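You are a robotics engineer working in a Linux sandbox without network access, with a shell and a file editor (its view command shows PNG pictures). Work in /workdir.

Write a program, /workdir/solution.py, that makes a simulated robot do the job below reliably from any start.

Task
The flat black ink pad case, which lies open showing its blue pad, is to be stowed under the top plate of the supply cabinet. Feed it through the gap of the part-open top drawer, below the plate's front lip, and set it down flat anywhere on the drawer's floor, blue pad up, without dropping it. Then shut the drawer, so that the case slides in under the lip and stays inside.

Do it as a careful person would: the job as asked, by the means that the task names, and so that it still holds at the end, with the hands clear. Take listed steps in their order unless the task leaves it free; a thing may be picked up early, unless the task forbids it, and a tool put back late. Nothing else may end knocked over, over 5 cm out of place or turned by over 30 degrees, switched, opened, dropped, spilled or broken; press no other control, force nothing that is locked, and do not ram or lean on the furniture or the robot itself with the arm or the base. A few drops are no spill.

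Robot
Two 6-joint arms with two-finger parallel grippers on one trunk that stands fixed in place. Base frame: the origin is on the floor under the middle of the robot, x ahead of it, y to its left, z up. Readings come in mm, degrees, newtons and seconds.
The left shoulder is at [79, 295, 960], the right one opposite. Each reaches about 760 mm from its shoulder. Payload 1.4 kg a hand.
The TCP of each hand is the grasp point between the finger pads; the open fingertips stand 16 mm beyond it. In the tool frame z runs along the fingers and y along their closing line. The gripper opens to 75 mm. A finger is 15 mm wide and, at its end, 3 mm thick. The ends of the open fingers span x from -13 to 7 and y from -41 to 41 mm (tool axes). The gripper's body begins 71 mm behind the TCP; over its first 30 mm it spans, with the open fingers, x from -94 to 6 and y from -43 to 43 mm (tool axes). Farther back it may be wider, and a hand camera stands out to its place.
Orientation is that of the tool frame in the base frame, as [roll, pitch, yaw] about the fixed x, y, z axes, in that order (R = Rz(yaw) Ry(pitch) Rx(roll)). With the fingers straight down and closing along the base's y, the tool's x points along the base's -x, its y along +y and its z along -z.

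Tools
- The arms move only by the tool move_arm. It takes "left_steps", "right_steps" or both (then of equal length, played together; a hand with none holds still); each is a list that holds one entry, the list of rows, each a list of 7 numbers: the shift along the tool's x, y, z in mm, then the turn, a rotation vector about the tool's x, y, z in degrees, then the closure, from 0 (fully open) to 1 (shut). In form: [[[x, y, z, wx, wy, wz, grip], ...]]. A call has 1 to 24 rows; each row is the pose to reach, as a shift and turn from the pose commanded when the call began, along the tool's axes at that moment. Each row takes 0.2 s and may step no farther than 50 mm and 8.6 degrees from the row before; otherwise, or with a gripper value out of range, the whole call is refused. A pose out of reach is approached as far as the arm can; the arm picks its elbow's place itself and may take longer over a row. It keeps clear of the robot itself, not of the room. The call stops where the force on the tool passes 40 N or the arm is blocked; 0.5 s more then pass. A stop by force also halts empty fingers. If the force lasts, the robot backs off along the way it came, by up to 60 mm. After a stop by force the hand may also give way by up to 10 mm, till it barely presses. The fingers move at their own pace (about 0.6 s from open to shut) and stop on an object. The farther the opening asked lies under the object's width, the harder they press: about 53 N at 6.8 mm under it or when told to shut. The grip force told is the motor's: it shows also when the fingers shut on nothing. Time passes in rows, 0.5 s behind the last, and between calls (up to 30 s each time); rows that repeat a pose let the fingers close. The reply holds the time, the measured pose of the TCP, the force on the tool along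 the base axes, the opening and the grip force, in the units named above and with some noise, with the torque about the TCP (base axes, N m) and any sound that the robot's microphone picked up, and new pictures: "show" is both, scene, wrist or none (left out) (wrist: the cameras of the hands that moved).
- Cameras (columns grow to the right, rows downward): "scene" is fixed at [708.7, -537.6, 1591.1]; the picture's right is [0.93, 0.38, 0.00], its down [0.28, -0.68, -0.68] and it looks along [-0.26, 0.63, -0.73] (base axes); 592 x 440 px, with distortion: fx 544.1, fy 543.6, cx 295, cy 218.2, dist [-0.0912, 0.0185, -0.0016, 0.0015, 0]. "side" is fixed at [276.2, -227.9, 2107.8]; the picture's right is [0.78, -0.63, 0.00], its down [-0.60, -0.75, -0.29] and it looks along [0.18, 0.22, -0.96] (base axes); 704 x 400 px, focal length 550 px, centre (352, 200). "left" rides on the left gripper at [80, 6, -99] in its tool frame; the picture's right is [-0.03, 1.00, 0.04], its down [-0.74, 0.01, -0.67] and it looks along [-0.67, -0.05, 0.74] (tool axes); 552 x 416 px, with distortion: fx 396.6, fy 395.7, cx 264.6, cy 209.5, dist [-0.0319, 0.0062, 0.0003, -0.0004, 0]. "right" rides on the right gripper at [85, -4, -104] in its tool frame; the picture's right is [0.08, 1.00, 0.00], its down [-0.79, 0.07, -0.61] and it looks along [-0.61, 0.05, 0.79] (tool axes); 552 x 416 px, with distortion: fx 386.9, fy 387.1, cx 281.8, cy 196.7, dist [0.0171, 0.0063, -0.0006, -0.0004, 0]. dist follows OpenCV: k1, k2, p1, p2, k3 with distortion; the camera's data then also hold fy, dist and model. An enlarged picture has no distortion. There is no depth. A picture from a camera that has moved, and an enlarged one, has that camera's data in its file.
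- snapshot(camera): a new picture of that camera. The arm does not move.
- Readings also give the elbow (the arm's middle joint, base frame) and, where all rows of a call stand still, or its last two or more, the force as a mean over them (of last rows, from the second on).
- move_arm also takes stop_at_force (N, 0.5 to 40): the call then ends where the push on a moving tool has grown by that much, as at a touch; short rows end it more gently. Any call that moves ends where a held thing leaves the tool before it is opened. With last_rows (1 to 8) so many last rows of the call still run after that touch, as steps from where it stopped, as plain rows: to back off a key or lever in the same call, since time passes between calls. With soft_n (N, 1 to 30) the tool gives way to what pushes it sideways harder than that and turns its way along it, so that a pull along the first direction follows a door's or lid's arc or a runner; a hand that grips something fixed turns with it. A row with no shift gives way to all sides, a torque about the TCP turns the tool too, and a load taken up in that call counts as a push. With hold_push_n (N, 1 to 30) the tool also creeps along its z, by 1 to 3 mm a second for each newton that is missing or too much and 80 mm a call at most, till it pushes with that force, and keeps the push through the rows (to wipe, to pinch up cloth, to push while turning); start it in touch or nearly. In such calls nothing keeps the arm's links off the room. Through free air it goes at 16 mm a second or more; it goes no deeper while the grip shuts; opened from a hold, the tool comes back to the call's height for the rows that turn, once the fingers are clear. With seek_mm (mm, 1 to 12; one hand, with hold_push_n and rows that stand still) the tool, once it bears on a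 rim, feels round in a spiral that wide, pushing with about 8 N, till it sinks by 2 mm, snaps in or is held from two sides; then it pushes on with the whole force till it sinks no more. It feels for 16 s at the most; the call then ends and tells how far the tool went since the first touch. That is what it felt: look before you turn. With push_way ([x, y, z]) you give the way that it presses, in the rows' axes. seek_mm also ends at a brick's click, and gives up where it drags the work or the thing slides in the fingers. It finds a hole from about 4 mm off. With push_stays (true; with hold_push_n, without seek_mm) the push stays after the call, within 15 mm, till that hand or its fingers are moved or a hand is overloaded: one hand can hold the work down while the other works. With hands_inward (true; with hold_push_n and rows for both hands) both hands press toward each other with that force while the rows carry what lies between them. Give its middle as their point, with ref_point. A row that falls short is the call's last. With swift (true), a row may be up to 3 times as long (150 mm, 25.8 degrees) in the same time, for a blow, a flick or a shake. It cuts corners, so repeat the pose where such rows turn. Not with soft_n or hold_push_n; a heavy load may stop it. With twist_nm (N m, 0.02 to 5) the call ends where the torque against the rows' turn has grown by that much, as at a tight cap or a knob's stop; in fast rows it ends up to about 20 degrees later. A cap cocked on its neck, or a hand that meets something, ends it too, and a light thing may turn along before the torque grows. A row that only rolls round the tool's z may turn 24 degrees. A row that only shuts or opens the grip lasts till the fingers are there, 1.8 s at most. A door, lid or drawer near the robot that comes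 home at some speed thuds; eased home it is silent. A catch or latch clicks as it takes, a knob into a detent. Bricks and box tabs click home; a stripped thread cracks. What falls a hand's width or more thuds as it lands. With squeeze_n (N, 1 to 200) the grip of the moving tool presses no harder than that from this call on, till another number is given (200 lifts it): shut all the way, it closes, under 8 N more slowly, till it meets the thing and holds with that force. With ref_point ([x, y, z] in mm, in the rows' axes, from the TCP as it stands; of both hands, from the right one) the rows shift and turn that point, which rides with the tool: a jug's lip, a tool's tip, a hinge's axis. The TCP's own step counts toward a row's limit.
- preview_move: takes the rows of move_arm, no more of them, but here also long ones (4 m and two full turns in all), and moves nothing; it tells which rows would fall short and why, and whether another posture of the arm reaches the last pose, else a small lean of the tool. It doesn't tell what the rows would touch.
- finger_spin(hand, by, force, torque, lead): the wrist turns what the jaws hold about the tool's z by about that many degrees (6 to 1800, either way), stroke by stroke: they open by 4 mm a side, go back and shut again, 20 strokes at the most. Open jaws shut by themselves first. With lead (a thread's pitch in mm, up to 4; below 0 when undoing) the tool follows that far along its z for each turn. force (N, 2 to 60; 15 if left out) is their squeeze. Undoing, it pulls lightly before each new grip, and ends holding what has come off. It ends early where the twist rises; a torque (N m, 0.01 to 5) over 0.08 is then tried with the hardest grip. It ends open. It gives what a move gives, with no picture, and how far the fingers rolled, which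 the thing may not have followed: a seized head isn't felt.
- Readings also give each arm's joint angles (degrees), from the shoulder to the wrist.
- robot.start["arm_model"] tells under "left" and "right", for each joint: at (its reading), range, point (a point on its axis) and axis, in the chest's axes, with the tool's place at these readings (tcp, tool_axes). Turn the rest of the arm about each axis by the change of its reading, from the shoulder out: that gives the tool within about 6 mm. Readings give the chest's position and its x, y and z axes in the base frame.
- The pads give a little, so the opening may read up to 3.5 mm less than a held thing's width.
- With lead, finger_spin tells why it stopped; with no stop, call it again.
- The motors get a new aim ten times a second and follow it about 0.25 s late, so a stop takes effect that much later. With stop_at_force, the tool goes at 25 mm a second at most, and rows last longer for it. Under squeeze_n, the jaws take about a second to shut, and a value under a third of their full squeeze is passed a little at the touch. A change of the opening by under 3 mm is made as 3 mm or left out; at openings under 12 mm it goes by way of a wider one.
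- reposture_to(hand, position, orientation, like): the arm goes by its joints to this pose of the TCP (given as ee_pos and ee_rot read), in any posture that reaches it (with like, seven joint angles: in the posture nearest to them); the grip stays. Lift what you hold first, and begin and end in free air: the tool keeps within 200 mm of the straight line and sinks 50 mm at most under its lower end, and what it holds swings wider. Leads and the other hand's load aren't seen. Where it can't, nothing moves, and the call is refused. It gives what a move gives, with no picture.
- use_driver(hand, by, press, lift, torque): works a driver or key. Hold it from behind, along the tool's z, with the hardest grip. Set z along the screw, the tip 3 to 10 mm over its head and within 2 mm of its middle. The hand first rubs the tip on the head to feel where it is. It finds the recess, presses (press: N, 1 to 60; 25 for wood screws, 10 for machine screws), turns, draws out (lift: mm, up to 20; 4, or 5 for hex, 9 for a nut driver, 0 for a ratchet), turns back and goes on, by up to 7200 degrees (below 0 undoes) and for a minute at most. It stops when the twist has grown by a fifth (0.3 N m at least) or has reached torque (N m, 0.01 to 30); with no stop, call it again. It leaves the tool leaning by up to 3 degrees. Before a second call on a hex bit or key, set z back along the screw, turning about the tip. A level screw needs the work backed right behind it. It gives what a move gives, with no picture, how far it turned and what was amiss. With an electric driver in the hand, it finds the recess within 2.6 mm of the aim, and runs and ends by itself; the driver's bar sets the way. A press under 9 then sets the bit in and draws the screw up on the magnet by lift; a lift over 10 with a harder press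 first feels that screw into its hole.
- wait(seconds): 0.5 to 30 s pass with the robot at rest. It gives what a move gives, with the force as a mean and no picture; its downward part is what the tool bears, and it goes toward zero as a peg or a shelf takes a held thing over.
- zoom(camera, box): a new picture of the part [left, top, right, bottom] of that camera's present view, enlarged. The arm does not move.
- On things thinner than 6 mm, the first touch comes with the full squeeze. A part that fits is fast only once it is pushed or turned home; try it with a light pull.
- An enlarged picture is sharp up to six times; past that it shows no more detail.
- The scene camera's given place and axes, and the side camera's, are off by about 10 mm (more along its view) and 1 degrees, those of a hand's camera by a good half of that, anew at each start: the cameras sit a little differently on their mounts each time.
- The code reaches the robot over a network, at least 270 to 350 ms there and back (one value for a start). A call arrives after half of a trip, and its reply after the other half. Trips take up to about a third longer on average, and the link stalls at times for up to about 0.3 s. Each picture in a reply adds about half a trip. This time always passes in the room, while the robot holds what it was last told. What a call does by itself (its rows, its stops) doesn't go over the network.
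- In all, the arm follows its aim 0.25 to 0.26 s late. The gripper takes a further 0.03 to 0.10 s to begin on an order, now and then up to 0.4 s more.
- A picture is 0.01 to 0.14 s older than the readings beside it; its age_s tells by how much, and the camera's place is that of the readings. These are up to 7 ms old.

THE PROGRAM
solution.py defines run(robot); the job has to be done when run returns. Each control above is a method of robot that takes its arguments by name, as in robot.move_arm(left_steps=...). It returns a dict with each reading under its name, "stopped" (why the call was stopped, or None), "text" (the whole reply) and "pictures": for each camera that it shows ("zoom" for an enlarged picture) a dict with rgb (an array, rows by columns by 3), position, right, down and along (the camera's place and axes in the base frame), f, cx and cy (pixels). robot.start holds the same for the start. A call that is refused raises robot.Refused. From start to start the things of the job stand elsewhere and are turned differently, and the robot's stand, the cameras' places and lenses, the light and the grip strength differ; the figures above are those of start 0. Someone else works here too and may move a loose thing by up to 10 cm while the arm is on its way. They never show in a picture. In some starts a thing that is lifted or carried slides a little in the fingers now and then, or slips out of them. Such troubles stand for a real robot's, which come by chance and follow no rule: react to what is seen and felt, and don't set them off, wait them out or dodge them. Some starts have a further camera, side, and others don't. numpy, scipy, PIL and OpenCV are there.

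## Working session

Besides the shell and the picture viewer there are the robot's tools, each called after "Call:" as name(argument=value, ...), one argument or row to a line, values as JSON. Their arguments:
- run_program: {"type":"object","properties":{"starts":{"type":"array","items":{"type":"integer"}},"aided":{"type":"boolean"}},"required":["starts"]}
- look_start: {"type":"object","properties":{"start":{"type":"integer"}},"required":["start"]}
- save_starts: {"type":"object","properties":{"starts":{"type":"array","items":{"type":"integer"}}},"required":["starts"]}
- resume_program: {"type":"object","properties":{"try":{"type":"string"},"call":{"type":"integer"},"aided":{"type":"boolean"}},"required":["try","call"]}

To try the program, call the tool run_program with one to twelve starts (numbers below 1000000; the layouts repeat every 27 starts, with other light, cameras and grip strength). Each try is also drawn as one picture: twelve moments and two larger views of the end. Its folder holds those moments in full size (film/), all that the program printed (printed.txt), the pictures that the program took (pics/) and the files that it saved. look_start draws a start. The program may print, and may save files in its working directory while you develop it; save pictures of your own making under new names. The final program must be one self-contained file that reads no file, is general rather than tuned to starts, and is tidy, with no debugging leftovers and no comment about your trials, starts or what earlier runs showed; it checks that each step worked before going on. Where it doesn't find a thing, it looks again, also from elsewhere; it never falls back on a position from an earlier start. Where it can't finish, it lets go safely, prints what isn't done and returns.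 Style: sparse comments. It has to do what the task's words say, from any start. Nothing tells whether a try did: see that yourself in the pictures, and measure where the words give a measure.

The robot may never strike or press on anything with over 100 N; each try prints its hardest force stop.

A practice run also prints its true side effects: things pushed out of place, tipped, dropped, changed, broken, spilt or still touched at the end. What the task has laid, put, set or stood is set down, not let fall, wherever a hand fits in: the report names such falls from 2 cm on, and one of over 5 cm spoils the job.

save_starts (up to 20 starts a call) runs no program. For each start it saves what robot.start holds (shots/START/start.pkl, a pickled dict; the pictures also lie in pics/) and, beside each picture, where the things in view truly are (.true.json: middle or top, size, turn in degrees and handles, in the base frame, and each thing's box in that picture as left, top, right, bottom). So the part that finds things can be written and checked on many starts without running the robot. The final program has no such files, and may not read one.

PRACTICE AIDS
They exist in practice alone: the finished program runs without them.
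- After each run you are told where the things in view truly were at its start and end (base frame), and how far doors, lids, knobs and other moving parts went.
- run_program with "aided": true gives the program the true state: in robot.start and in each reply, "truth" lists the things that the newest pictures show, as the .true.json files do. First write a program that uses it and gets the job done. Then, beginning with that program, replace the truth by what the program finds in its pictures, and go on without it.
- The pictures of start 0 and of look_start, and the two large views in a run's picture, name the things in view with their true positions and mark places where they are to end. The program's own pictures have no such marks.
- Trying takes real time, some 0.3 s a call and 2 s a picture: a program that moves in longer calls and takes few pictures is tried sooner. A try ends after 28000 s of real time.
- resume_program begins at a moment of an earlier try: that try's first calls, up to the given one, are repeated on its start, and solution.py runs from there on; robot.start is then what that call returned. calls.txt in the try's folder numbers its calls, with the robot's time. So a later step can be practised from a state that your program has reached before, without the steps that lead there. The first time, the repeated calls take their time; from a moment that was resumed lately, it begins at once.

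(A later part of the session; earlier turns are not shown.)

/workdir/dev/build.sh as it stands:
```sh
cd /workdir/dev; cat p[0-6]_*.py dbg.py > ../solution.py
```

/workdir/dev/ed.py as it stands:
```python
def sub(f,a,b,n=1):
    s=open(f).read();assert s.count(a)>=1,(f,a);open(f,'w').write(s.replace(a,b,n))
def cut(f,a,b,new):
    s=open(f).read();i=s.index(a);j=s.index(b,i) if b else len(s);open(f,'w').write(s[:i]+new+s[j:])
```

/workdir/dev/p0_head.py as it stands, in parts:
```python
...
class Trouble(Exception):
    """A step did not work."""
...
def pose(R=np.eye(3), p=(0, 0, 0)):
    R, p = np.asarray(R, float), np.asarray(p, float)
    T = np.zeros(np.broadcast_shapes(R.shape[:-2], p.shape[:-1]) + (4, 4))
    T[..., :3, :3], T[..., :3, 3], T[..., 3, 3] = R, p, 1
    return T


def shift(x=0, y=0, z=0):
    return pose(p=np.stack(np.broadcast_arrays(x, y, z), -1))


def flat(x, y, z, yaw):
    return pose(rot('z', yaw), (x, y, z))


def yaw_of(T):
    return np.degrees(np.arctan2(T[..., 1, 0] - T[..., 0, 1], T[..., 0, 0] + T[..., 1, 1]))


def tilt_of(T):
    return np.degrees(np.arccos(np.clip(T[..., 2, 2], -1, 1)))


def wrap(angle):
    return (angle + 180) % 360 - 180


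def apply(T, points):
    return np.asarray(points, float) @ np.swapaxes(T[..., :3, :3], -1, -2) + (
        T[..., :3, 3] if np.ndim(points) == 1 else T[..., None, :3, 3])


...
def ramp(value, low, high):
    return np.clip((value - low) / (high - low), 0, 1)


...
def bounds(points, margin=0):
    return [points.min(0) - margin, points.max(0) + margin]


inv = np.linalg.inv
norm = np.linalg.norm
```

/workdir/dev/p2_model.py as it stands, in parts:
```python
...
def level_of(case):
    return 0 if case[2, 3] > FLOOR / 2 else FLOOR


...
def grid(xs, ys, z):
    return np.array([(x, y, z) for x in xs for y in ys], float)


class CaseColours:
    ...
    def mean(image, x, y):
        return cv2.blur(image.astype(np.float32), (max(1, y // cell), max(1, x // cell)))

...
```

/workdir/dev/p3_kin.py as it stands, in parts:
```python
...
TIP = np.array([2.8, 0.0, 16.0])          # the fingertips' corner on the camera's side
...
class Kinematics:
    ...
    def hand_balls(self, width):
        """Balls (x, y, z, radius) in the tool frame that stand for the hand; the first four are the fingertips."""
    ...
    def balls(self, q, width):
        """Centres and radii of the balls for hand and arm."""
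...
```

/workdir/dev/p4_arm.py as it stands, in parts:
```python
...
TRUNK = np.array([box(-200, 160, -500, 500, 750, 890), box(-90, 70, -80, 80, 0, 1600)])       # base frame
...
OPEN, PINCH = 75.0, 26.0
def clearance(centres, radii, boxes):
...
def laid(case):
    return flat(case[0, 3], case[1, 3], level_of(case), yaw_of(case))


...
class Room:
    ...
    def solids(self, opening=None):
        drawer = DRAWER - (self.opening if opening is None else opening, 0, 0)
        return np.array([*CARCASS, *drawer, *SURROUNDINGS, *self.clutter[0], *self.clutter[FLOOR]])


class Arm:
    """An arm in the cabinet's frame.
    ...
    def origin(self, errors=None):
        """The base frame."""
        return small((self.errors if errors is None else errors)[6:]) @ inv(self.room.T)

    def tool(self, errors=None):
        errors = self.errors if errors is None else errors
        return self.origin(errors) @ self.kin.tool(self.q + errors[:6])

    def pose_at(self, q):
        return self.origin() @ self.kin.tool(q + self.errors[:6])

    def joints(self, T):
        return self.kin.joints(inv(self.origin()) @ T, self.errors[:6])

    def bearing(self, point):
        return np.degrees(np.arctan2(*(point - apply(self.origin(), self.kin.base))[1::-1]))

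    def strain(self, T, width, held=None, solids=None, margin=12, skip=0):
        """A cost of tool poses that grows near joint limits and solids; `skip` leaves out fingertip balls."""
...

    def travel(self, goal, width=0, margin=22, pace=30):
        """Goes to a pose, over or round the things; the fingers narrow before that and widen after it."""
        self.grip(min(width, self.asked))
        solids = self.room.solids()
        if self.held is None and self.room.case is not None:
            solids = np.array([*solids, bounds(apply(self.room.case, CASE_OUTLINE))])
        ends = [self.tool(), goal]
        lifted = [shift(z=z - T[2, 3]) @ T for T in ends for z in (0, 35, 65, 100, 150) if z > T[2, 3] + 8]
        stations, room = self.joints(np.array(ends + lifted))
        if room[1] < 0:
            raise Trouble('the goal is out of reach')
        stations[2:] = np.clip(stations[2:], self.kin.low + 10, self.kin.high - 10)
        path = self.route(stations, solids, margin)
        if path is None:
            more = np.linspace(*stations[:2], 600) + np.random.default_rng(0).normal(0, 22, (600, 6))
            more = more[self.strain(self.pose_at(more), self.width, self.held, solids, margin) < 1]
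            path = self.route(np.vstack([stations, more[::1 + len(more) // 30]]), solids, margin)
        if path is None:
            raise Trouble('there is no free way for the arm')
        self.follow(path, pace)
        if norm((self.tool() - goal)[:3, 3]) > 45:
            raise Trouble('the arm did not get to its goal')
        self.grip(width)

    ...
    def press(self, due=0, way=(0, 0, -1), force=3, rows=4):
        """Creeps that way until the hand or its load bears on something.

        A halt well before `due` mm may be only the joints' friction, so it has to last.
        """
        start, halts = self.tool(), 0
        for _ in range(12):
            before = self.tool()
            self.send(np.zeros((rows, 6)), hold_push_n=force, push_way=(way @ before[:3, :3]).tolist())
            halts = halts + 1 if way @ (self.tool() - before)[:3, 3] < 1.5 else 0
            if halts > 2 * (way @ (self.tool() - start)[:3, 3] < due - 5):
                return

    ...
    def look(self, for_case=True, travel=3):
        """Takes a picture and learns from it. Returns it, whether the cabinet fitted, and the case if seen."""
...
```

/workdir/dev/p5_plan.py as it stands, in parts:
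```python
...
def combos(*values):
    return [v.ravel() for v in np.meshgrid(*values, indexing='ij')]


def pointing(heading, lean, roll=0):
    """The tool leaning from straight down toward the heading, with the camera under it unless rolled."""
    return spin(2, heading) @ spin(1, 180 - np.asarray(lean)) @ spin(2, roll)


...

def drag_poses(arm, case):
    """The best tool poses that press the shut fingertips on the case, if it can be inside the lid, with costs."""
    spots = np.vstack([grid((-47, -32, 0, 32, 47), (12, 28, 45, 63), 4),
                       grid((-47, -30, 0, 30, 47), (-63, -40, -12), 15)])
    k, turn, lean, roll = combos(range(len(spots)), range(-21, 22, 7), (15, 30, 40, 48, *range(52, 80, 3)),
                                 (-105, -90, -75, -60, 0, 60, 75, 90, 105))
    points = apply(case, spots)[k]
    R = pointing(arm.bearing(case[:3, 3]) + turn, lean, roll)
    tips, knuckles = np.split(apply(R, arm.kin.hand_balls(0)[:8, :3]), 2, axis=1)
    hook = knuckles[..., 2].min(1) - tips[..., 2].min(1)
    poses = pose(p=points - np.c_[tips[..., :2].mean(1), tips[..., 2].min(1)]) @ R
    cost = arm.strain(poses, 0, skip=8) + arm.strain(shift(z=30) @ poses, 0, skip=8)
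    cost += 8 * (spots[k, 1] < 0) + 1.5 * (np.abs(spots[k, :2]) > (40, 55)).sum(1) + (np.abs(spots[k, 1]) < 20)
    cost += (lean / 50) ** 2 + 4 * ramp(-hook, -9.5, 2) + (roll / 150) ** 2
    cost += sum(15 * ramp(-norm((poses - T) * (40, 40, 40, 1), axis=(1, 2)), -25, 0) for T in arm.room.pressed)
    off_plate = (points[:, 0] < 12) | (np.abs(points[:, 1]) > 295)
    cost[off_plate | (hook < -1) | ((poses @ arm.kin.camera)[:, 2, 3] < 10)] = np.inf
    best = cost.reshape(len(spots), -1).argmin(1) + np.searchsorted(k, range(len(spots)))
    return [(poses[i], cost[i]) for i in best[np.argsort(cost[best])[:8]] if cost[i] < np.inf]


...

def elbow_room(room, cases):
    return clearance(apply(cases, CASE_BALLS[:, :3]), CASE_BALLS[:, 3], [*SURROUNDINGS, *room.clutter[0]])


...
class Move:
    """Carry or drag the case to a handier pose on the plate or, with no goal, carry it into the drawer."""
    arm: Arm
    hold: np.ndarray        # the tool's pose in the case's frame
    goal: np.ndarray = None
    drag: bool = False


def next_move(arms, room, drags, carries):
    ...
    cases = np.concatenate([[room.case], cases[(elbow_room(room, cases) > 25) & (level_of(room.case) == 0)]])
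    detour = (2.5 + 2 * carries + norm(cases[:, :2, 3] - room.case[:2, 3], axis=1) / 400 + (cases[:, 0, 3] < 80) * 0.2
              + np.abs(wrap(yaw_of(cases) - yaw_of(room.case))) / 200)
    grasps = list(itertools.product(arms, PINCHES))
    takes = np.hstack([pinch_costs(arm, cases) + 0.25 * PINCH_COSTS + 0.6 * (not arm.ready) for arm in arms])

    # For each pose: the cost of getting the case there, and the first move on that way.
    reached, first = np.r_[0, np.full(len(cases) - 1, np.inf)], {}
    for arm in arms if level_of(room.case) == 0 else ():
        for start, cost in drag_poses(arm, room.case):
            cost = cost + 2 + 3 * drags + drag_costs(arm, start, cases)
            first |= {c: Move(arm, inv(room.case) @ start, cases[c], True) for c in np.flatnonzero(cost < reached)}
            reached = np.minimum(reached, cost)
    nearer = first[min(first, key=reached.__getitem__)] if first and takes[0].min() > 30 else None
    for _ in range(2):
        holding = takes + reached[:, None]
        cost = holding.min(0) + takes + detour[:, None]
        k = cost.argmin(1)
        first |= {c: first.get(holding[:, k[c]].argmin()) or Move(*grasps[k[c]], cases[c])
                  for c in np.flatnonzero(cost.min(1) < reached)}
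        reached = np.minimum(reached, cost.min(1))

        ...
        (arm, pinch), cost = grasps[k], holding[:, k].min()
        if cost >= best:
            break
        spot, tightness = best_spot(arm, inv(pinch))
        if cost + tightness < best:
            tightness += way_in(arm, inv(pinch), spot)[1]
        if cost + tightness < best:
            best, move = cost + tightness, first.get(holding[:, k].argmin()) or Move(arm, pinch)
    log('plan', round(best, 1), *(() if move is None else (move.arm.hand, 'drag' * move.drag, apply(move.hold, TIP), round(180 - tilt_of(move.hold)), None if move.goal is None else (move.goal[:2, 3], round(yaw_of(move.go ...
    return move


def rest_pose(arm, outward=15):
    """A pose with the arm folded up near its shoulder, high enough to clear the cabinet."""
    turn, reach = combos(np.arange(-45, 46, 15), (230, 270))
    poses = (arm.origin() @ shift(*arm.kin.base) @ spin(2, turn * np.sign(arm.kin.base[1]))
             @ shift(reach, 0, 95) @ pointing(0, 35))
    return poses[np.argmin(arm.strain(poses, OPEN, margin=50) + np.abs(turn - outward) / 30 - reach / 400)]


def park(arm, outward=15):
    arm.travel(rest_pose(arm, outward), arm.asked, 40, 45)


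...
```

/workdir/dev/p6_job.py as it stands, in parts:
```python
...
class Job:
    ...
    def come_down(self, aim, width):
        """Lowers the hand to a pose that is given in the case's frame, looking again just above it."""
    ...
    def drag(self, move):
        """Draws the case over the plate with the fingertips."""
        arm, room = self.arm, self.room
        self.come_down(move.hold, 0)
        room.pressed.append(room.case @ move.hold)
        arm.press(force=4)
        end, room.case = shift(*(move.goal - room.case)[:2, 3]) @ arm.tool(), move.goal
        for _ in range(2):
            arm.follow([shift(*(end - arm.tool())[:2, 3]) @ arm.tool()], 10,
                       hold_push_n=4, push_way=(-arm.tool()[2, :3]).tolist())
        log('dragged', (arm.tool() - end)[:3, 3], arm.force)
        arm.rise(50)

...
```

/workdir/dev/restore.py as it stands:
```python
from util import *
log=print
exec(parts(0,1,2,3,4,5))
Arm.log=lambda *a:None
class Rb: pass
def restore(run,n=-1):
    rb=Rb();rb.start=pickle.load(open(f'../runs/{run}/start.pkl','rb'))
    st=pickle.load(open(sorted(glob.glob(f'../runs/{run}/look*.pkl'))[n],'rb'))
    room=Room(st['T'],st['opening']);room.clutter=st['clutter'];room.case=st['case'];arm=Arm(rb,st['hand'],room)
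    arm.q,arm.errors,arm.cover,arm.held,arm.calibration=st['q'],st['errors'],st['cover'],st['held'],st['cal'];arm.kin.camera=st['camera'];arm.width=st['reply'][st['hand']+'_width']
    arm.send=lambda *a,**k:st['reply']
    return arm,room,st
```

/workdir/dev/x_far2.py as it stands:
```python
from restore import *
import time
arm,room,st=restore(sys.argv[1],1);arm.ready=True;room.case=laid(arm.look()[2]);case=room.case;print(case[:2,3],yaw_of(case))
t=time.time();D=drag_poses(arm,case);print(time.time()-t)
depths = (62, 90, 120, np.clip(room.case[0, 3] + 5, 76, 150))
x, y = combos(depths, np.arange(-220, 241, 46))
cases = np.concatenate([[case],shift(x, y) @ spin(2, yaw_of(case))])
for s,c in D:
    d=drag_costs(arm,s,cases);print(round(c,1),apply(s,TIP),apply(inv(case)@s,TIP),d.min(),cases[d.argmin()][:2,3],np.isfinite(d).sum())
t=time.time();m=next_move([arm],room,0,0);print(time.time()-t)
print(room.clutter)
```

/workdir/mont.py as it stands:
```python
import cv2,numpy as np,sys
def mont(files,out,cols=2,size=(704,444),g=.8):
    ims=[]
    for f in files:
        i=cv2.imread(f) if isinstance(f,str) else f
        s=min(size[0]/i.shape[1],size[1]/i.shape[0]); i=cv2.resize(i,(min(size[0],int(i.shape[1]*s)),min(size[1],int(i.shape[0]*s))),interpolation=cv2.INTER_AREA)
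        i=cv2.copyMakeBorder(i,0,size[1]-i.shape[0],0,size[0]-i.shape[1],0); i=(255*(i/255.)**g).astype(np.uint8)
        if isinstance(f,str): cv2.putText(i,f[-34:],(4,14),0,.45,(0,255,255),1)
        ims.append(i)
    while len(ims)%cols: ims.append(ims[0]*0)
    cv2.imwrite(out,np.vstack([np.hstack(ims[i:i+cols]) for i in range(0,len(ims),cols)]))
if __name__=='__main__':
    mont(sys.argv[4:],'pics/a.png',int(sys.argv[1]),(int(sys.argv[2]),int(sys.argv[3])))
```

```bash
cd /workdir/dev && cat > /tmp/e.py <<'E'
from ed import *
cut('p5_plan.py','def drag_poses(','def elbow_room','''def drag_poses(arm, case, width):
    """The best tool poses that press fingertips on the case, if it can be inside the lid, each with its cost.

    Of parted fingers the lower one presses: that lifts the gripper off the plate, so that it can reach out flatter.
    """
    spots = np.vstack([grid((-47, -32, 0, 32, 47), (12, 28, 45, 63), 7.5 if width else 4),
                       grid((-47, -30, 0, 30, 47), (-63, -40, -12), 15)])
    k, turn, lean, roll = combos(range(len(spots)), range(-21, 22, 7), (15, 30, 40, 48, *range(52, 80, 3)),
                                 (-90, -75, 75, 90) if width else (-105, -90, -75, -60, 0, 60, 75, 90, 105))
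    points = apply(case, spots)[k]
    R = pointing(arm.bearing(case[:3, 3]) + turn, lean, roll)
    tips, knuckles = np.split(apply(R, arm.kin.hand_balls(0)[:8, :3]), 2, axis=1)
    hook = knuckles[..., 2].min(1) - tips[..., 2].min(1)
    poses = (pose(p=points - np.c_[tips[..., :2].mean(1), tips[..., 2].min(1)]) @ R
             @ shift(y=np.sign(R[:, 2, 1]) * width / 2))
    cost = arm.strain(poses, width, skip=8) + arm.strain(shift(z=30) @ poses, width, skip=8) + 5 * (width > 0)
    cost += 8 * (spots[k, 1] < 0) + 1.5 * (np.abs(spots[k, :2]) > (40, 55)).sum(1) + (np.abs(spots[k, 1]) < 20)
    cost += (lean / 50) ** 2 + 4 * ramp(-hook, -9.5, 2) + (roll / 150) ** 2
    cost += sum(15 * ramp(-norm((poses - T) * (40, 40, 40, 1), axis=(1, 2)), -25, 0) for T in arm.room.pressed)
    off_plate = (points[:, 0] < 12) | (np.abs(points[:, 1]) > 295)
    cost[off_plate | (hook < -1) | ((poses @ arm.kin.camera)[:, 2, 3] < 10)] = np.inf
    best = cost.reshape(len(spots), -1).argmin(1) + np.searchsorted(k, range(len(spots)))
    return [(poses[i], cost[i]) for i in best[np.argsort(cost[best])[:6]] if cost[i] < np.inf]


def drag_costs(arm, start, width, cases):
    """The cost of drawing the case, with the tool as at `start`, from the first of these poses to each."""
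    ways = cases[:, :3, 3] - cases[0, :3, 3]
    remote = norm(cases[:, :2, 3] - apply(arm.origin(), arm.kin.base)[:2], axis=1)
    weight = apply(cases, (0, -20, 0))
    on_plate = ((apply(start, TIP)[0] + ways[:, 0] > 15 + np.minimum(0.25 * np.abs(ways[:, 1]), 45))
                & (weight[:, 0] > 58) & (np.abs(weight[:, 1]) < 220))
    fits = on_plate & (np.abs(wrap(yaw_of(cases) - yaw_of(cases[0]))) < 1) & (norm(ways, axis=1) > 25)
    cost = np.where(fits, norm(ways, axis=1) / 300 + 5 * ramp(remote, 500, 800), np.inf)
    cost[fits] += arm.strain(pose(p=ways[fits]) @ start, width, skip=8) / 4
    return cost + 20 * ramp(-elbow_room(arm.room, pose(p=-ways / 2) @ cases), -25, 0)


''')
sub('p5_plan.py','''    drag: bool = False
''','''    drag: bool = False
    width: float = PINCH
''')
cut('p5_plan.py','    for arm in arms if level_of','    nearer = ','''    for arm, width in itertools.product(arms, (0, PINCH)) if level_of(room.case) == 0 else ():
        for start, cost in drag_poses(arm, room.case, width):
            cost = cost + 2 + 3 * drags + drag_costs(arm, start, width, cases)
            for c in np.flatnonzero(cost < reached):
                reached[c], first[c] = cost[c], Move(arm, inv(room.case) @ start, cases[c], True, width)
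''')
sub('p5_plan.py',"'drag' * move.drag,","'drag' * move.drag, move.width,")
sub('p6_job.py','''        self.come_down(move.hold, 0)
''','''        force = 4 + 6 * ramp(180 - tilt_of(move.hold), 58, 72)       # a flat finger draws by friction alone
        self.come_down(move.hold, move.width)
''')
sub('p6_job.py','arm.press(force=4)','arm.press(force=force)')
sub('p6_job.py','hold_push_n=4, push_way','hold_push_n=force, push_way')
sub('p6_job.py','force = 4 + 6 * ramp(180 - tilt_of(move.hold), 58, 72) ','force = 4 + 6 * float(ramp(180 - tilt_of(move.hold), 58, 72)) ')
sub('x_far2.py','t=time.time();D=drag_poses(arm,case)','t=time.time();D=[(*d,w) for w in(0,PINCH) for d in drag_poses(arm,case,w)]')
sub('x_far2.py','for s,c in D','for s,c,w in D')
sub('x_far2.py','drag_costs(arm,s,cases);print(','drag_costs(arm,s,w,cases);print(w,round(180-tilt_of(s)),')
E
PYTHONPATH=. python3 /tmp/e.py
for r in 035_start2003 031_start600013 032_start86 032_start1000 032_start63; do python3 x_far2.py $r | grep -v '^{'; done; sh build.sh
```

```text
   case 0.98 0.9 [120, 137]
[ 93.  246.1] -133.5044307919247
0.08182597160339355
26.0 73 24.1 [104.5 175.3  21.8] [43.5 57.  21.8] 1.566691159545724 [  90. -220.] 30
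26.0 73 26.6 [ 91.4 187.7  21.8] [43.5 39.  21.8] 1.7614508038290295 [  90. -220.] 30
plan 28.4 right drag 26.0 [43.5 57.  21.8] 73 (array([  90., -220.]), -134)
0.4313168525695801
   case 1.07 0.94 [118, 140]
[ 68.3 188.5] 71.56584673262346
0.11427879333496094
0 73 7.5 [ 23.2 157.    5.9] [-44.1  32.8   5.9] 6.2888776070843955 [ 76. 148.] 1
0 73 7.5 [ 11.3 176.2   5.9] [-29.7  50.1   5.9] inf [ 68.3 188.5] 0
0 70 13.8 [ 37.9 151.4   5.9] [-44.7  17.2   5.9] 5.745343060107008 [ 76. 102.] 3
0 73 15.0 [ 28.  171.3   5.9] [-29.1  32.8   5.9] inf [ 68.3 188.5] 0
0 76 22.8 [ 61.2 144.4  16.9] [-44.   -7.2  16.9] 4.563623009921041 [62. 56.] 3
26.0 73 12.7 [ 23.1 161.5  21.4] [-39.8  34.3  21.4] 4.61075588860769 [ 120. -174.] 11
26.0 76 12.9 [ 11.3 180.7  21.6] [-25.3  51.6  21.6] 6.3503600527169075 [ 90. 148.] 1
26.0 79 15.6 [ 28.1 175.5  21.8] [-25.   34.   21.8] 6.9631106721950475 [90. 56.] 4
26.0 70 16.3 [ 49.  150.   21.6] [-42.6   6.1  21.6] 3.0503552938999423 [  90. -174.] 21
26.0 73 23.9 [ 63.7 146.9  29.3] [-40.9  -8.8  29.3] 2.3495485968144196 [  76. -174.] 27
26.0 76 25.5 [ 42.7 170.3  21.6] [-25.3  18.6  21.6] 6.104879340047407 [ 62. 148.] 4
plan 24.0 right drag 26.0 [-39.8  34.3  21.4] 73 (array([ 120., -174.]), 72)
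0.9989657402038574
   case 0.83 0.98 [110, -19, -29, 134]
[ 94.  247.2] -133.54577395416615
0.09864568710327148
0 76 21.7 [ 48.8 225.2  16.9] [ 47.2 -17.6  16.9] 4.989649689819951 [ 90. 148.] 5
0 79 29.2 [ 28.1 244.   16.9] [ 47.8 -45.6  16.9] 7.205901094074434 [ 99. 194.] 1
26.0 70 15.8 [ 93.4 189.4  21.6] [42.4 39.3 21.6] 1.7864707138782843 [  90. -220.] 30
26.0 70 16.3 [114.4 171.4  21.6] [40.9 67.  21.6] 2.8039576479876263 [  90. -128.] 24
26.0 70 17.8 [ 81.  201.1  21.6] [42.4 22.3 21.6] 1.978107412971078 [  90. -220.] 30
26.0 73 22.7 [ 69.  211.7  21.8] [43.   6.3 21.8] 2.8451775875449252 [  90. -220.] 30
26.0 73 26.7 [124.5 181.7  21.8] [26.5 67.2 21.8] 3.9047623033579617 [  90. -128.] 27
26.0 76 27.3 [ 59.4 222.7  29.6] [41.6 -8.2 29.6] 2.9971385512320037 [  99. -174.] 21
plan 21.4 right drag 26.0 [42.4 39.3 21.6] 70 (array([  90., -220.]), -134)
0.5690782070159912
   case 1.4 0.95 [142, 42, 18, 174]
[102.  262.7] -97.86449373839054
0.08202004432678223
0 76 18.1 [ 29.8 229.3  16.9] [ 43.  -66.9  16.9] 5.658171490717755 [107. 194.] 3
0 79 24.3 [ 32.2 246.2  16.9] [ 25.9 -66.8  16.9] 6.898752900312711 [107. 194.] 3
0 79 30.2 [ 52.7 226.2  16.9] [ 42.9 -43.8  16.9] 6.983478440365542 [107. 102.] 4
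26.0 79 23.6 [ 30.1 233.5  29.3] [ 38.8 -67.2  29.3] 5.509840189951702 [107. 194.] 3
26.0 79 36.8 [ 62.2 221.   29.7] [ 46.8 -33.7  29.7] 3.8788462486016373 [ 107. -220.] 22
26.0 79 38.0 [ 41.7 241.   29.7] [ 29.8 -56.7  29.7] 7.525372389098337 [120. 102.] 5
plan 46.2 left drag 26.0 [ 46.8 -33.7  29.7] 79 (array([ 107., -220.]), -98)
0.26923084259033203
   case 1.43 0.99 [151, 24, 13, 177]
[ 81.5 203.3] 46.13267061403698
0.08946537971496582
0 67 18.8 [ 99.6 123.3  16.8] [-45.1 -68.5  16.8] 2.0469707651085467 [  62. -174.] 32
0 67 18.9 [ 73.7 145.9  16.8] [-46.8 -34.2  16.8] 2.579205636685475 [  86.5 -174. ] 27
0 73 19.8 [ 53.8 165.3  16.9] [-46.6  -6.4  16.9] 4.238672989243955 [  90. -174.] 12
26.0 79 20.0 [ 24.  196.7  21.8] [-44.6  36.9  21.8] 6.518838560045625 [ 86.5 148. ] 2
26.0 73 21.4 [ 76.4 148.5  29.3] [-43.  -34.3  29.3] 2.2147047939011397 [  86.5 -174. ] 27
26.0 70 22.0 [101.4 127.4  29.1] [-40.9 -67.   29.1] 1.751559807668639 [  62. -174.] 32
26.0 76 23.7 [ 35.9 186.   21.6] [-44.   20.9  21.6] 5.703585509150208 [ 86.5 102. ] 4
26.0 73 23.8 [ 64.2 162.9  29.3] [-41.  -15.5  29.3] 2.2915114507732994 [  86.5 -174. ] 26
26.0 79 24.4 [ 10.8 207.9  21.8] [-45.7  54.1  21.8] inf [ 81.5 203.3] 0
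plan 25.6 right drag 0 [-45.1 -68.5  16.8] 67 (array([  62., -174.]), 46)
0.8345437049865723
```

Call:
run_program(
  starts=[2003,600013,63,86,1000],
)

```text
start 2003: the program ran to its end; ended at 243 s after 113 calls; force stops 0; side effects: none; picture: runs/036_start2003/film.png
truly, at the start (base frame, mm): ink pad middle [764.0, -730.0, 901.0], turned 132.0 degrees; top supply cabinet drawer inside top [523.0, -689.0, 755.0], turned 176.0 degrees; top supply cabinet drawer middle [528.0, -623.0, 774.0], slid to 214.2 (shut 0.0, open 475.0)
truly, at the end (base frame, mm): ink pad middle [444.0, -787.0, 763.0], turned 86.0 degrees; top supply cabinet drawer middle [511.0, -836.0, 774.0], slid to -0.0 (shut 0.0, open 475.0); wrapped notebook pack middle [350.0, 678.0, 936.0], turned -1.0 degrees; packing carton middle [659.0, 614.0, 1032.0], turned -94.0 degrees
truly, parts that move: top supply cabinet drawer slides from 0 (shut) to 475 (open) mm: 214.2 at the start, 0 to 214.2 on the way, -0 at the end; second supply cabinet drawer slides from 0 (shut) to 475 (open) mm: 0 at the start, 0 to 0 on the way, 0 at the end; third supply cabinet drawer slides from 0 (shut) to 475 (open) mm: 0 at the start, 0 to 0 on the way, 0 at the end
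Trying again: the case is not seen where it was.

start 600013: the program ran to its end; ended at 231 s after 105 calls; force stops 0; side effects: none; picture: runs/036_start600013/film.png
truly, at the start (base frame, mm): ink pad middle [836.0, -100.0, 913.0], turned 30.0 degrees; top supply cabinet drawer inside top [758.0, -278.0, 767.0], turned -132.0 degrees; top supply cabinet drawer middle [709.0, -233.0, 785.0], slid to 154.9 (shut 0.0, open 475.0)
truly, at the end (base frame, mm): ink pad middle [757.0, -313.0, 775.0], turned 146.0 degrees; top supply cabinet drawer middle [824.0, -337.0, 785.0], slid to -0.0 (shut 0.0, open 475.0)
truly, parts that move: top supply cabinet drawer slides from 0 (shut) to 475 (open) mm: 154.9 at the start, 0 to 154.9 on the way, -0 at the end; second supply cabinet drawer slides from 0 (shut) to 475 (open) mm: 0 at the start, 0 to 0 on the way, 0 at the end; third supply cabinet drawer slides from 0 (shut) to 475 (open) mm: 0 at the start, 0 to 0 on the way, 0 at the end
Trying again: the case is not seen where it was.

start 63: the program ran to its end; ended at 232 s after 106 calls; force stops 0; side effects: none; picture: runs/036_start63/film.png
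truly, at the start (base frame, mm): ink pad middle [856.0, -133.0, 902.0], turned -1.0 degrees; top supply cabinet drawer middle [697.0, -259.0, 775.0], slid to 155.9 (shut 0.0, open 475.0)
truly, at the end (base frame, mm): ink pad middle [750.0, -339.0, 764.0], turned 58.0 degrees; top supply cabinet drawer middle [805.0, -372.0, 775.0], slid to -0.0 (shut 0.0, open 475.0); wall-side short flap middle [-28.0, 552.0, 1240.0], turned to 100.0 degrees (shut 0.0, open 100.0)
truly, parts that move: top supply cabinet drawer slides from 0 (shut) to 475 (open) mm: 155.9 at the start, 0 to 155.9 on the way, -0 at the end; wall-side short flap turns from 0 (shut) to 100 (open) degrees: 100 at the start, 100 to 100 on the way, 100 at the end; second supply cabinet drawer slides from 0 (shut) to 475 (open) mm: 0 at the start, 0 to 0 on the way, 0 at the end; third supply cabinet drawer slides from 0 (shut) to 475 (open) mm: 0 at the start, 0 to 0 on the way, 0 at the end

start 86: the program ran to its end; ended at 325 s after 142 calls; force stops 0; side effects: none; picture: runs/036_start86/film.png
truly, at the start (base frame, mm): ink pad middle [711.0, -776.0, 913.0], turned 132.0 degrees; top supply cabinet drawer inside top [469.0, -729.0, 768.0], turned 176.0 degrees; top supply cabinet drawer middle [474.0, -663.0, 786.0], slid to 220.2 (shut 0.0, open 475.0)
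truly, at the end (base frame, mm): ink pad middle [383.0, -835.0, 776.0], turned 85.0 degrees; top supply cabinet drawer middle [458.0, -882.0, 786.0], slid to -0.0 (shut 0.0, open 475.0); wrapped notebook pack middle [297.0, 632.0, 948.0], turned -1.0 degrees; wall-side short flap middle [589.0, 355.0, 1251.0], turned to 100.0 degrees (shut 0.0, open 100.0); packing carton middle [605.0, 568.0, 1044.0], turned -94.0 degrees
truly, parts that move: top supply cabinet drawer slides from 0 (shut) to 475 (open) mm: 220.2 at the start, 0 to 220.2 on the way, -0 at the end; wall-side short flap turns from 0 (shut) to 100 (open) degrees: 100 at the start, 100 to 100 on the way, 100 at the end; second supply cabinet drawer slides from 0 (shut) to 475 (open) mm: 0 at the start, 0 to 0 on the way, 0 at the end; third supply cabinet drawer slides from 0 (shut) to 475 (open) mm: 0 at the start, 0 to 0 on the way, 0 at the end
Trying again: the case is not seen where it was.
Trying again: the case is not seen where it was.
Trying again: the case is not seen where it was.

start 1000: the program ran to its end; ended at 183 s after 58 calls; force stops 0; side effects: none; picture: runs/036_start1000/film.png
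truly, at the start (base frame, mm): ink pad middle [900.0, 362.0, 915.0], turned -139.0 degrees; top supply cabinet drawer inside top [703.0, 188.0, 769.0], turned -132.0 degrees; top supply cabinet drawer middle [654.0, 233.0, 788.0], slid to 213.6 (shut 0.0, open 475.0)
truly, at the end (base frame, mm): ink pad middle [904.0, 363.0, 915.0], turned -139.0 degrees; top supply cabinet drawer inside top [703.0, 188.0, 769.0], turned -132.0 degrees; top supply cabinet drawer middle [654.0, 233.0, 788.0], slid to 213.6 (shut 0.0, open 475.0); wrapped notebook pack middle [422.0, -500.0, 1080.0], turned -130.0 degrees; second supply cabinet drawer middle [813.0, 90.0, 644.0], slid to 0.0 (shut 0.0, open 475.0); wrapped notebook pack middle [354.0, -573.0, 1080.0], turned -135.0 degrees; rubber stamp middle [935.0, 185.0, 946.0], turned -42.0 degrees; roll of clear tape middle [799.0, 324.0, 781.0], turned -2.0 degrees
truly, parts that move: top supply cabinet drawer slides from 0 (shut) to 475 (open) mm: 213.6 at the start, 213.6 to 213.6 on the way, 213.6 at the end; second supply cabinet drawer slides from 0 (shut) to 475 (open) mm: 0 at the start, 0 to 0 on the way, 0 at the end
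Trying again: the case was not found.
Trying again: the case was not found.
Trying again: the case was not found.
Trying again: the case was not found.
Trying again: the case was not found.
Trying again: the case was not found.
Trying again: the case was not found.
Trying again: the case was not found.
Trying again: the case was not found.
Trying again: the case was not found.
Trying again: the case was not found.
Trying again: the case was not found.
Trying again: the case was not found.
Trying again: the case was not found.
Trying again: the case was not found.
Trying again: the case was not found.
Trying again: the case was not found.
Trying again: the case was not found.
Trying again: the case was not found.
The case is not stowed and the drawer is not shut: too many attempts failed.
The hand is not parked: there is no free way for the arm.
```

```bash
cd /workdir && for s in 2003 600013 63 86 1000; do echo == $s; grep -E "^(plan|seen|touch|dragged|TROUBLE|!!)" runs/036_start$s/log.txt | cut -c1-150; done
```

```text
== 2003
seen [ 93.2 246.1  -0.4] -133.75 tilt 0.24
plan 28.8 right drag 26.0 [43.5 57.  21.8] 73 (array([  90., -220.]), -134)
TROUBLE the case is not seen where it was
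seen [131.7 189.   -0.2] -132.85 tilt 0.15
plan 19.1 right drag 0 [46.8 39.2  5.7] 61 (array([  90., -220.]), -133)
touch [-3.   0.9  2.6] [0.2 0.8 2.9]
dragged [  6.   -5.1 -15. ] [4.1 5.3 2.6]
seen [126.2 117.9  -0.5] -132.14 tilt 0.04
plan 8.6 right drag 0 [31.5 39.2  5.6] 52 (array([  90., -220.]), -132)
touch [-3.4  0.7  0.3] [2.5 3.9 2.7]
dragged [ 4.7 -6.6 -7.5] [3.4 2.7 8.6]
seen [ 101.2 -225.6   -0.4] -153.55 tilt 0.2
plan 0.5 right  26.0 [54. 24.  2.] 12 None
touch [-2.6  0.1  3.6] [2.9 2.9 5.1]
seen [ -43.9  -67.  -140.2] -179.05 tilt 1.67
== 600013
seen [ 68.1 188.8  -0.4] 71.62 tilt 0.44
plan 23.9 right drag 26.0 [-39.8  34.3  21.4] 73 (array([ 120., -174.]), 72)
TROUBLE the case is not seen where it was
seen [111.5 136.4  -3.5] 72.66 tilt 1.38
plan 21.6 right drag 26.0 [-27.6  21.6  21.3] 67 (array([ 90., -82.]), 73)
touch [ 3.7 -1.4 -1.6] [-2.2 -1.7  3.3]
dragged [-3.2  1.6  2.7] [-1.1  7.3  7.9]
seen [101.1  24.    1.2] 77.39 tilt 0.69
plan 12.5 right drag 0 [-2.5 22.9  5.6] 52 (array([  90., -174.]), 77)
touch [ 5.9 -1.4  1.4] [-0.9 -1.1  2.1]
dragged [ 3.  -4.8 -6.4] [2.8 3.1 5.1]
seen [  98.7 -163.2   -0.3] 94.08 tilt 1.21
plan 4.0 right  26.0 [54. 24.  2.] 41 None
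touch [ 2.3 -3.   5. ] [1.7 2.3 3.6]
seen [  -3.1  -24.6 -138.4] -171.59 tilt 0.41
== 63
seen [ 81.4 203.8   0.8] 45.88 tilt 0.35
plan 25.5 right drag 0 [-45.1 -68.5  16.8] 67 (array([  62., -174.]), 46)
touch [2.9 0.5 0. ] [-0.   0.7  2.9]
dragged [  3.1 -15.2  -6.8] [1.6 6.  8.6]
seen [ 80.2 122.1   1.1] 43.94 tilt 0.33
plan 12.8 right drag 0 [-33.2  33.5   5.7] 58 (array([ 120., -174.]), 44)
touch [3.3 0.9 2.1] [2.1 2.  2. ]
dragged [ 5.4 -6.7 -1. ] [2.7 7.  5.8]
seen [109.4 -28.5  -1.4] 86.26 tilt 1.69
seen [101.7 -36.3   3.8] 85.73 tilt 0.75
plan 4.6 right  26.0 [-28.   70.5   2. ] 36 None
touch [ 1.6 -1.2  4.9] [6.1 4.9 2.8]
seen [  -6.5  -14.4 -139.1] 103.18 tilt 1.01
== 86
seen [ 94.2 247.4  -0.3] -133.52 tilt 0.12
plan 21.6 right drag 26.0 [42.4 39.3 21.6] 70 (array([  90., -220.]), -134)
TROUBLE the case is not seen where it was
seen [ 94.6 247.6  -0.2] -133.92 tilt 0.12
plan 22.2 right drag 26.0 [42.4 39.3 21.6] 70 (array([  90., -220.]), -134)
touch [-1.5  1.4  1.4] [-1.1 -1.7  3.5]
dragged [ 14.8 -10.2 -16.8] [8.6 2.8 6.9]
seen [ 93.6 221.8  -0.1] -133.08 tilt 0.12
plan 18.0 right drag 0 [46.7 39.2  5.7] 61 (array([  90., -220.]), -133)
TROUBLE the case is not seen where it was
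seen [ 93.2 220.9   0.4] -133.31 tilt 0.19
plan 17.5 right drag 0 [46.7 39.2  5.7] 61 (array([  90., -220.]), -133)
touch [-1.7  0.4  3.3] [4.  4.7 1.7]
dragged [  5.7  -3.3 -11.9] [5.  5.1 4.4]
seen [ 96.  118.6   0.8] -132.96 tilt 0.11
plan 12.4 right drag 0 [31.2 39.3  5.5] 48 (array([  90., -220.]), -133)
TROUBLE the case is not seen where it was
seen [ 96.  119.3   0.4] -132.93 tilt 0.01
plan 12.5 right drag 0 [31.2 39.3  5.5] 48 (array([  90., -220.]), -133)
touch [-6.   2.7 -0.5] [-0.1  1.4  2.7]
dragged [ 4.7 -6.6 -5.3] [4.8 1.5 6.8]
seen [ 106.3 -221.4    0.1] -149.18 tilt 0.37
plan 2.0 right  26.0 [54. 24.  2.] 3 None
touch [-0.3  0.5  3.1] [5.9 3.7 6. ]
seen [ -51.9  -74.2 -139.8] 179.9 tilt 2.76
== 1000
seen [101.4 262.3   0.7] -97.9 tilt 0.16
plan 48.4 left drag 26.0 [ 46.8 -33.7  29.7] 79 (array([ 106.4, -174. ]), -98)
touch [-3.4  0.3  1.6] [-3.2 -3.9  2.6]
dragged [-6.4  2.1  9.2] [-4.2 13.6 16.5]
TROUBLE the case was not found
TROUBLE the case was not found
TROUBLE the case was not found
TROUBLE the case was not found
TROUBLE the case was not found
TROUBLE the case was not found
TROUBLE the case was not found
TROUBLE the case was not found
TROUBLE the case was not found
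TROUBLE the case was not found
TROUBLE the case was not found
TROUBLE the case was not found
TROUBLE the case was not found
TROUBLE the case was not found
TROUBLE the case was not found
TROUBLE the case was not found
TROUBLE the case was not found
TROUBLE the case was not found
TROUBLE the case was not found
```

```bash
cd /workdir && tail -5 runs/036_start1000/calls.txt | cut -c1-300; ls runs/036_start1000 runs/036_start1000/pics | head -30; grep -n -A3 dragged runs/036_start1000/log.txt; sed -n 18,27p runs/036_start1000/calls.txt | cut -c1-250
```

```text
54 168.6 s snapshot
55 174.2 s snapshot
56 175.8 s snapshot
57 181.2 s snapshot
58 182.6 s snapshot
runs/036_start1000:
calls.txt
film
film.png
log.txt
look00.jpg
look00.pkl
look01.jpg
look01.pkl
look02.jpg
look02.pkl
pics
printed.txt
solution.py
start.pkl

runs/036_start1000/pics:
000_left.json
000_left.png
000_right.json
000_right.png
000_scene.json
000_scene.png
000_side.json
000_side.png
001_scene.json
001_scene.png
002_side.json
002_side.png
004_scene.json
16:dragged [-6.4  2.1  9.2] [-4.2 13.6 16.5]
17-no view
18-no view
19-no view
18 43.5 s move_arm
19 48.8 s move_arm
20 54.1 s move_arm
21 56.1 s move_arm
22 58.4 s move_arm
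23 62.1 s snapshot
24 63.5 s snapshot
25 68.8 s snapshot
26 70.2 s snapshot
27 75.5 s snapshot
```

View /workdir/runs/036_start1000/film.png

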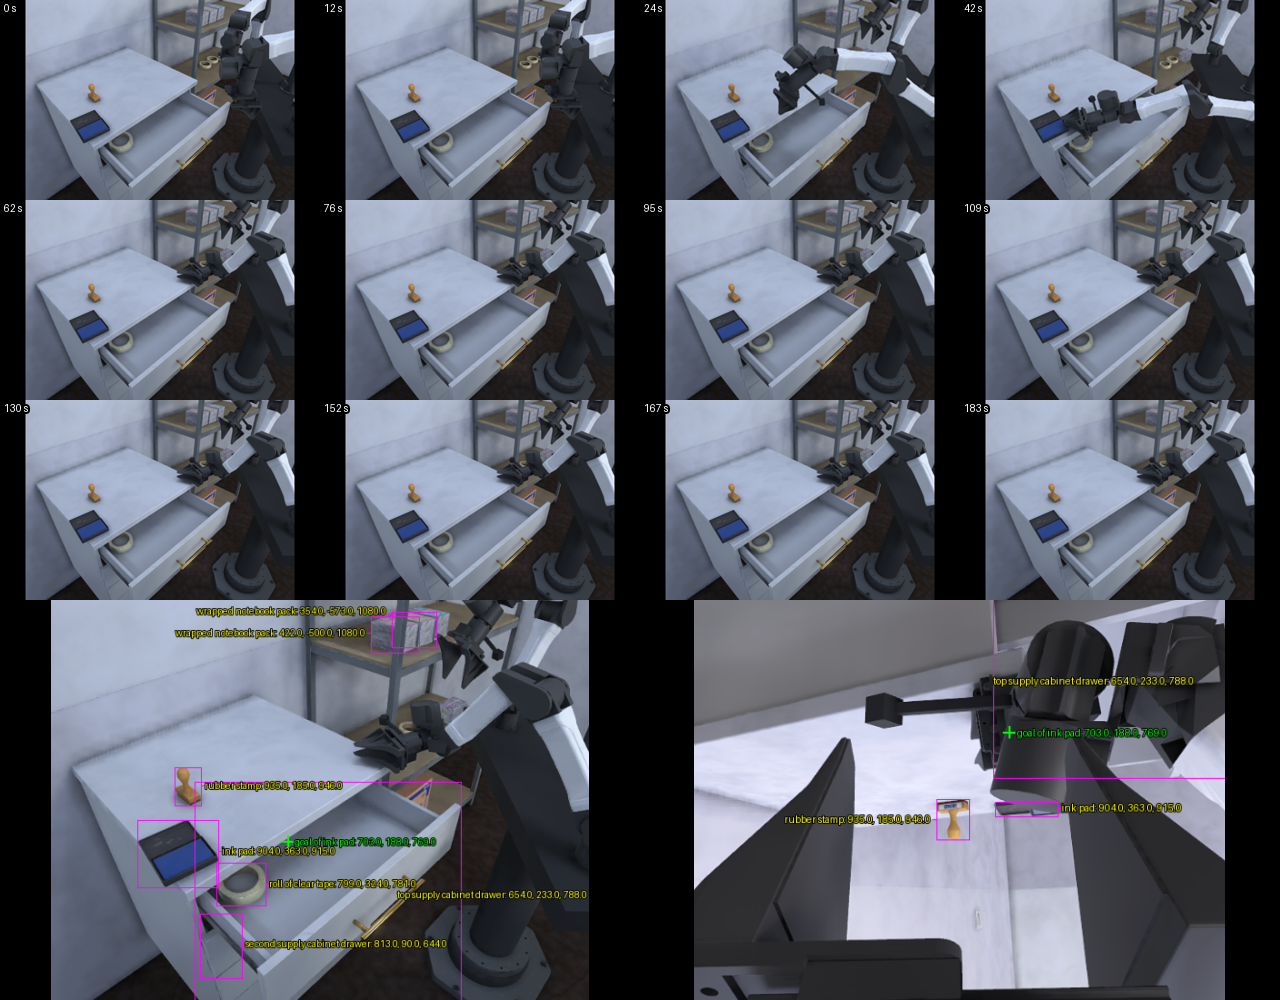

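```bash
cd /workdir/dev && cat > /tmp/e.py <<'E'
from ed import *
sub('p4_arm.py','''    def travel(self, goal''','''    def get_clear(self, solids):
        """Where the arm is too close to something to plan a way, makes the least move that ends that."""
        q = self.q + np.random.default_rng(0).normal(size=(3000, 6)) * np.linspace(0, 8, 3000)[:, None]
        cost, centres = self.strain(self.pose_at(q), self.width, self.held, solids), self.kin.balls(q, self.width)[0]
        if cost[0] == np.inf:
            self.follow([self.pose_at(q[np.argmin(2 * cost + norm(centres - centres[0], axis=2).max(1))])], 10)

    def travel(self, goal''')
sub('p4_arm.py','''        if path is None:
            raise Trouble('there is no free''','''        if path is None:
            self.get_clear(solids)
            raise Trouble('there is no free''')
cut('p5_plan.py','def drag_costs(','def elbow_room','''def flatness(tool):
    """How far the fingers lie so flat that they draw by friction alone."""
    return float(ramp(180 - tilt_of(tool), 58, 72))


def drag_costs(arm, start, width, cases):
    """The cost of drawing the case, with the tool as at `start`, from the first of these poses to each."""
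    ways = cases[:, :3, 3] - cases[0, :3, 3]
    length, ends, weight = norm(ways, axis=1), pose(p=ways) @ start, apply(cases, (0, -20, 0))
    on_plate = ((apply(ends, TIP)[:, 0] > 15 + np.minimum(0.25 * np.abs(ways[:, 1]), 45))
                & (weight[:, 0] > 58) & (np.abs(weight[:, 1]) < 220))
    unturned = np.abs(wrap(yaw_of(cases) - yaw_of(cases[0]))) < 1
    fits = on_plate & unturned & (length > 25) & (length < 520 - 380 * flatness(start))
    remote = norm(cases[:, :2, 3] - apply(arm.origin(), arm.kin.base)[:2], axis=1)
    cost = np.where(fits, length / 300 + 5 * ramp(remote, 500, 800), np.inf)
    cost[fits] += sum(arm.strain(shift(z=z) @ ends[fits], width, skip=8) for z in (0, 50)) / 4
    return cost + 20 * ramp(-elbow_room(arm.room, pose(p=-ways / 2) @ cases), -25, 0)


''')
cut('p6_job.py','        force = 4 + 6 * float','        self.come_down(move.hold','        force = 4 + 6 * flatness(move.hold)\n')
E
PYTHONPATH=. python3 /tmp/e.py
cat > x_stuck.py <<'E'
from restore import *
arm,room,st=restore('036_start1000',2);arm.ready=True;case=laid(arm.look()[2])
other=Arm(arm.robot,'right',room)
centres, radii = other.kin.balls(other.joints(rest_pose(other))[0], OPEN)
arm.body = np.array([*TRUNK, bounds(np.vstack([centres, other.kin.base]), radii.max() + 10)])
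T=arm.tool();T=shift(*(apply(case,(46.8,-33.7,29.7))-apply(T,TIP)))@T
T=shift(106.4-case[0,3]-6,-174-case[1,3],59)@T
arm.q=arm.joints(T)[0];room.case=flat(106,-174,0,-98)
c,r=arm.kin.balls(arm.q+arm.errors[:6],26);print(arm.joints(T),[clearance(c,r,[b]) for b in arm.body],clearance(apply(arm.origin(),c),r,room.solids()))
def follow(p,pace):print('move',(p[-1]-arm.tool())[:3,3],arm.joints(p[-1])[0]-arm.q);arm.q=arm.joints(p[-1])[0]
arm.follow=follow;arm.grip=lambda w:None
for _ in range(2):
    try:park(arm);print('ok')
    except Trouble as t:print(t)
E
python3 x_stuck.py
for r in 035_start2003 031_start600013 032_start86 032_start1000 032_start63; do python3 x_far2.py $r | grep '^plan'; done; sh build.sh; grep -B3 -A1 "not seen" ../runs/036_start86/log.txt
```

```text
   case 1.09 0.91 [124, 44, 89, 147]
(array([ -41.6,   25.2,  111.3,  -26.5,  -55.9, -106.5]), np.float64(11.48262342852155)) [np.float64(125.6376953125), np.float64(115.67584228515625), np.float64(7.558368682861328)] 62.558902740478516
move [-382.5  107.2   60. ] [ 56.8 -46.2  -4.1  82.5  57.6 108.9]
ok
move [0. 0. 0.] [0. 0. 0. 0. 0. 0.]
ok
plan 80 right drag 26.0 [43.5 57.  21.8] 73 (array([ 90., 148.]), -134)
plan 31.1 right drag 0 [-44.7  17.2   5.9] 70 (array([ 76., 102.]), 72)
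plan 40.8 right drag 26.0 [42.4 39.3 21.6] 70 (array([90., 56.]), -134)
plan 80 left drag 0 [ 43.  -66.9  16.9] 76 (array([107., 194.]), -98)
plan 28.3 right drag 0 [-45.1 -68.5  16.8] 67 (array([ 62., -36.]), 46)
look 2 call 12
   case 0.16 0.56 [-49, -17, -5, 61]
   cabinet [24  0] [24  0] [-0.3 -0.1 -0.5 -0.   0.1 -0.1  0. ] 0.0 
TROUBLE the case is not seen where it was
   case 1.15 1.0 [201, 142, -6, -2]
--
look 7 call 40
   case 0.25 0.63 [-12, -2, -12, 70]
   cabinet [23  0] [23  0] [-0.6 -0.3 -1.5 -0.1  0.3 -0.2  0. ] 0.2 
TROUBLE the case is not seen where it was
   case 1.22 1.0 [197, 136, -22, -33, -34]
--
look 12 call 66
   case 0.21 0.69 [-35, -32, -23, 69]
   cabinet [13  0] [14  0] [-0.5 -0.9 -1.7 -0.2  0.3 -0.2  0. ] 0.6 
TROUBLE the case is not seen where it was
   case 1.19 1.0 [189, 102, -71, -84]
```

```bash
cd /workdir && cat > solution.py <<'E'
def run(robot):
    print(robot.start['left_ee_pos'], robot.start['left_ee_rot'])
E
```

```text
(no output)
```

Call:
resume_program(
  try="036_start1000",
  call=22,
)

```text
start 1000: the program ran to its end; ended at 59 s after 0 calls; force stops 0; side effects: none; picture: runs/037_start1000/film.png
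truly, at the start (base frame, mm): ink pad middle [900.0, 362.0, 915.0], turned -139.0 degrees; top supply cabinet drawer inside top [703.0, 188.0, 769.0], turned -132.0 degrees; top supply cabinet drawer middle [654.0, 233.0, 788.0], slid to 213.6 (shut 0.0, open 475.0)
truly, at the end (base frame, mm): ink pad middle [904.0, 363.0, 915.0], turned -139.0 degrees; top supply cabinet drawer inside top [703.0, 188.0, 769.0], turned -132.0 degrees; top supply cabinet drawer middle [654.0, 233.0, 788.0], slid to 213.6 (shut 0.0, open 475.0); pen middle [748.0, 148.0, 774.0], turned 36.0 degrees; wrapped notebook pack middle [422.0, -500.0, 1080.0], turned -130.0 degrees; second supply cabinet drawer middle [813.0, 90.0, 644.0], slid to 0.0 (shut 0.0, open 475.0); wrapped notebook pack middle [354.0, -573.0, 1080.0], turned -135.0 degrees; rubber stamp middle [935.0, 185.0, 946.0], turned -42.0 degrees; roll of clear tape middle [799.0, 324.0, 781.0], turned -2.0 degrees
truly, parts that move: top supply cabinet drawer slides from 0 (shut) to 475 (open) mm: 213.6 at the start, 213.6 to 213.6 on the way, 213.6 at the end; second supply cabinet drawer slides from 0 (shut) to 475 (open) mm: 0 at the start, 0 to 0 on the way, 0 at the end
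[534.9, 2.3, 946.5] [-96.0, -6.2, -65.2]
```

```bash
cd /workdir && sh dev/build.sh; python3 mont.py 3 460 346 runs/036_start86/look02.jpg runs/036_start86/look07.jpg runs/036_start86/look12.jpg
```

```text
(no output)
```

View /workdir/pics/a.png

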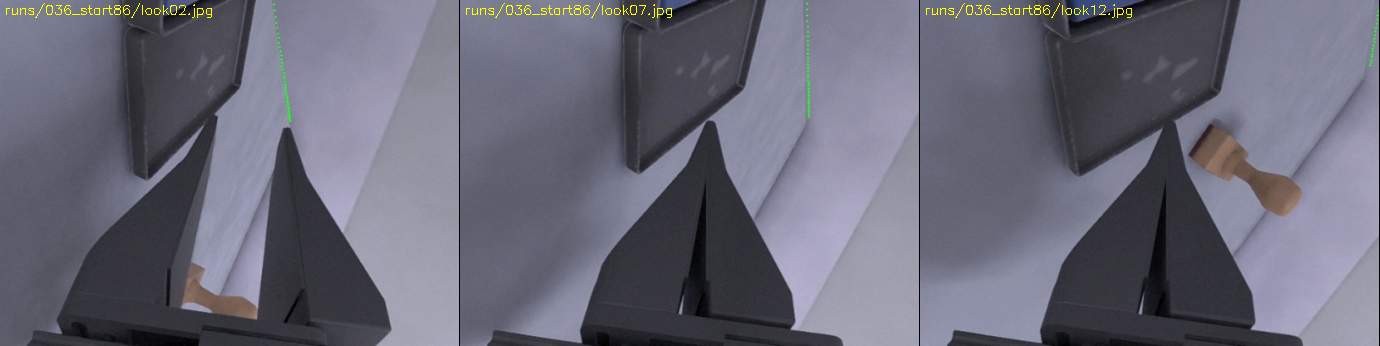

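```bash
cd /workdir/dev && sed -i "s/^arm.q=arm.joints(T)\[0\]/arm.q=arm.kin.joints(pose(rot('xyz',[-96.0, -6.2, -65.2]),[534.9, 2.3, 946.5]))[0];T=arm.tool()/" x_stuck.py && python3 x_stuck.py
```

```text
   case 1.09 0.91 [124, 44, 89, 147]
(array([ -46.8,   41.6,  106.4,  -40.3,  -70.1, -113. ]), np.float64(5.034386151893102)) [np.float64(108.3023681640625), np.float64(98.59431457519531), np.float64(-36.0)] -0.5
move [-19.8  50.3  11.3] [ 5.9 -3.1  4.8 -5.9  2.8  3.1]
there is no free way for the arm
move [-376.3   78.3  104.8] [ 56.1 -59.5  -4.  102.2  69.  112.3]
ok
```

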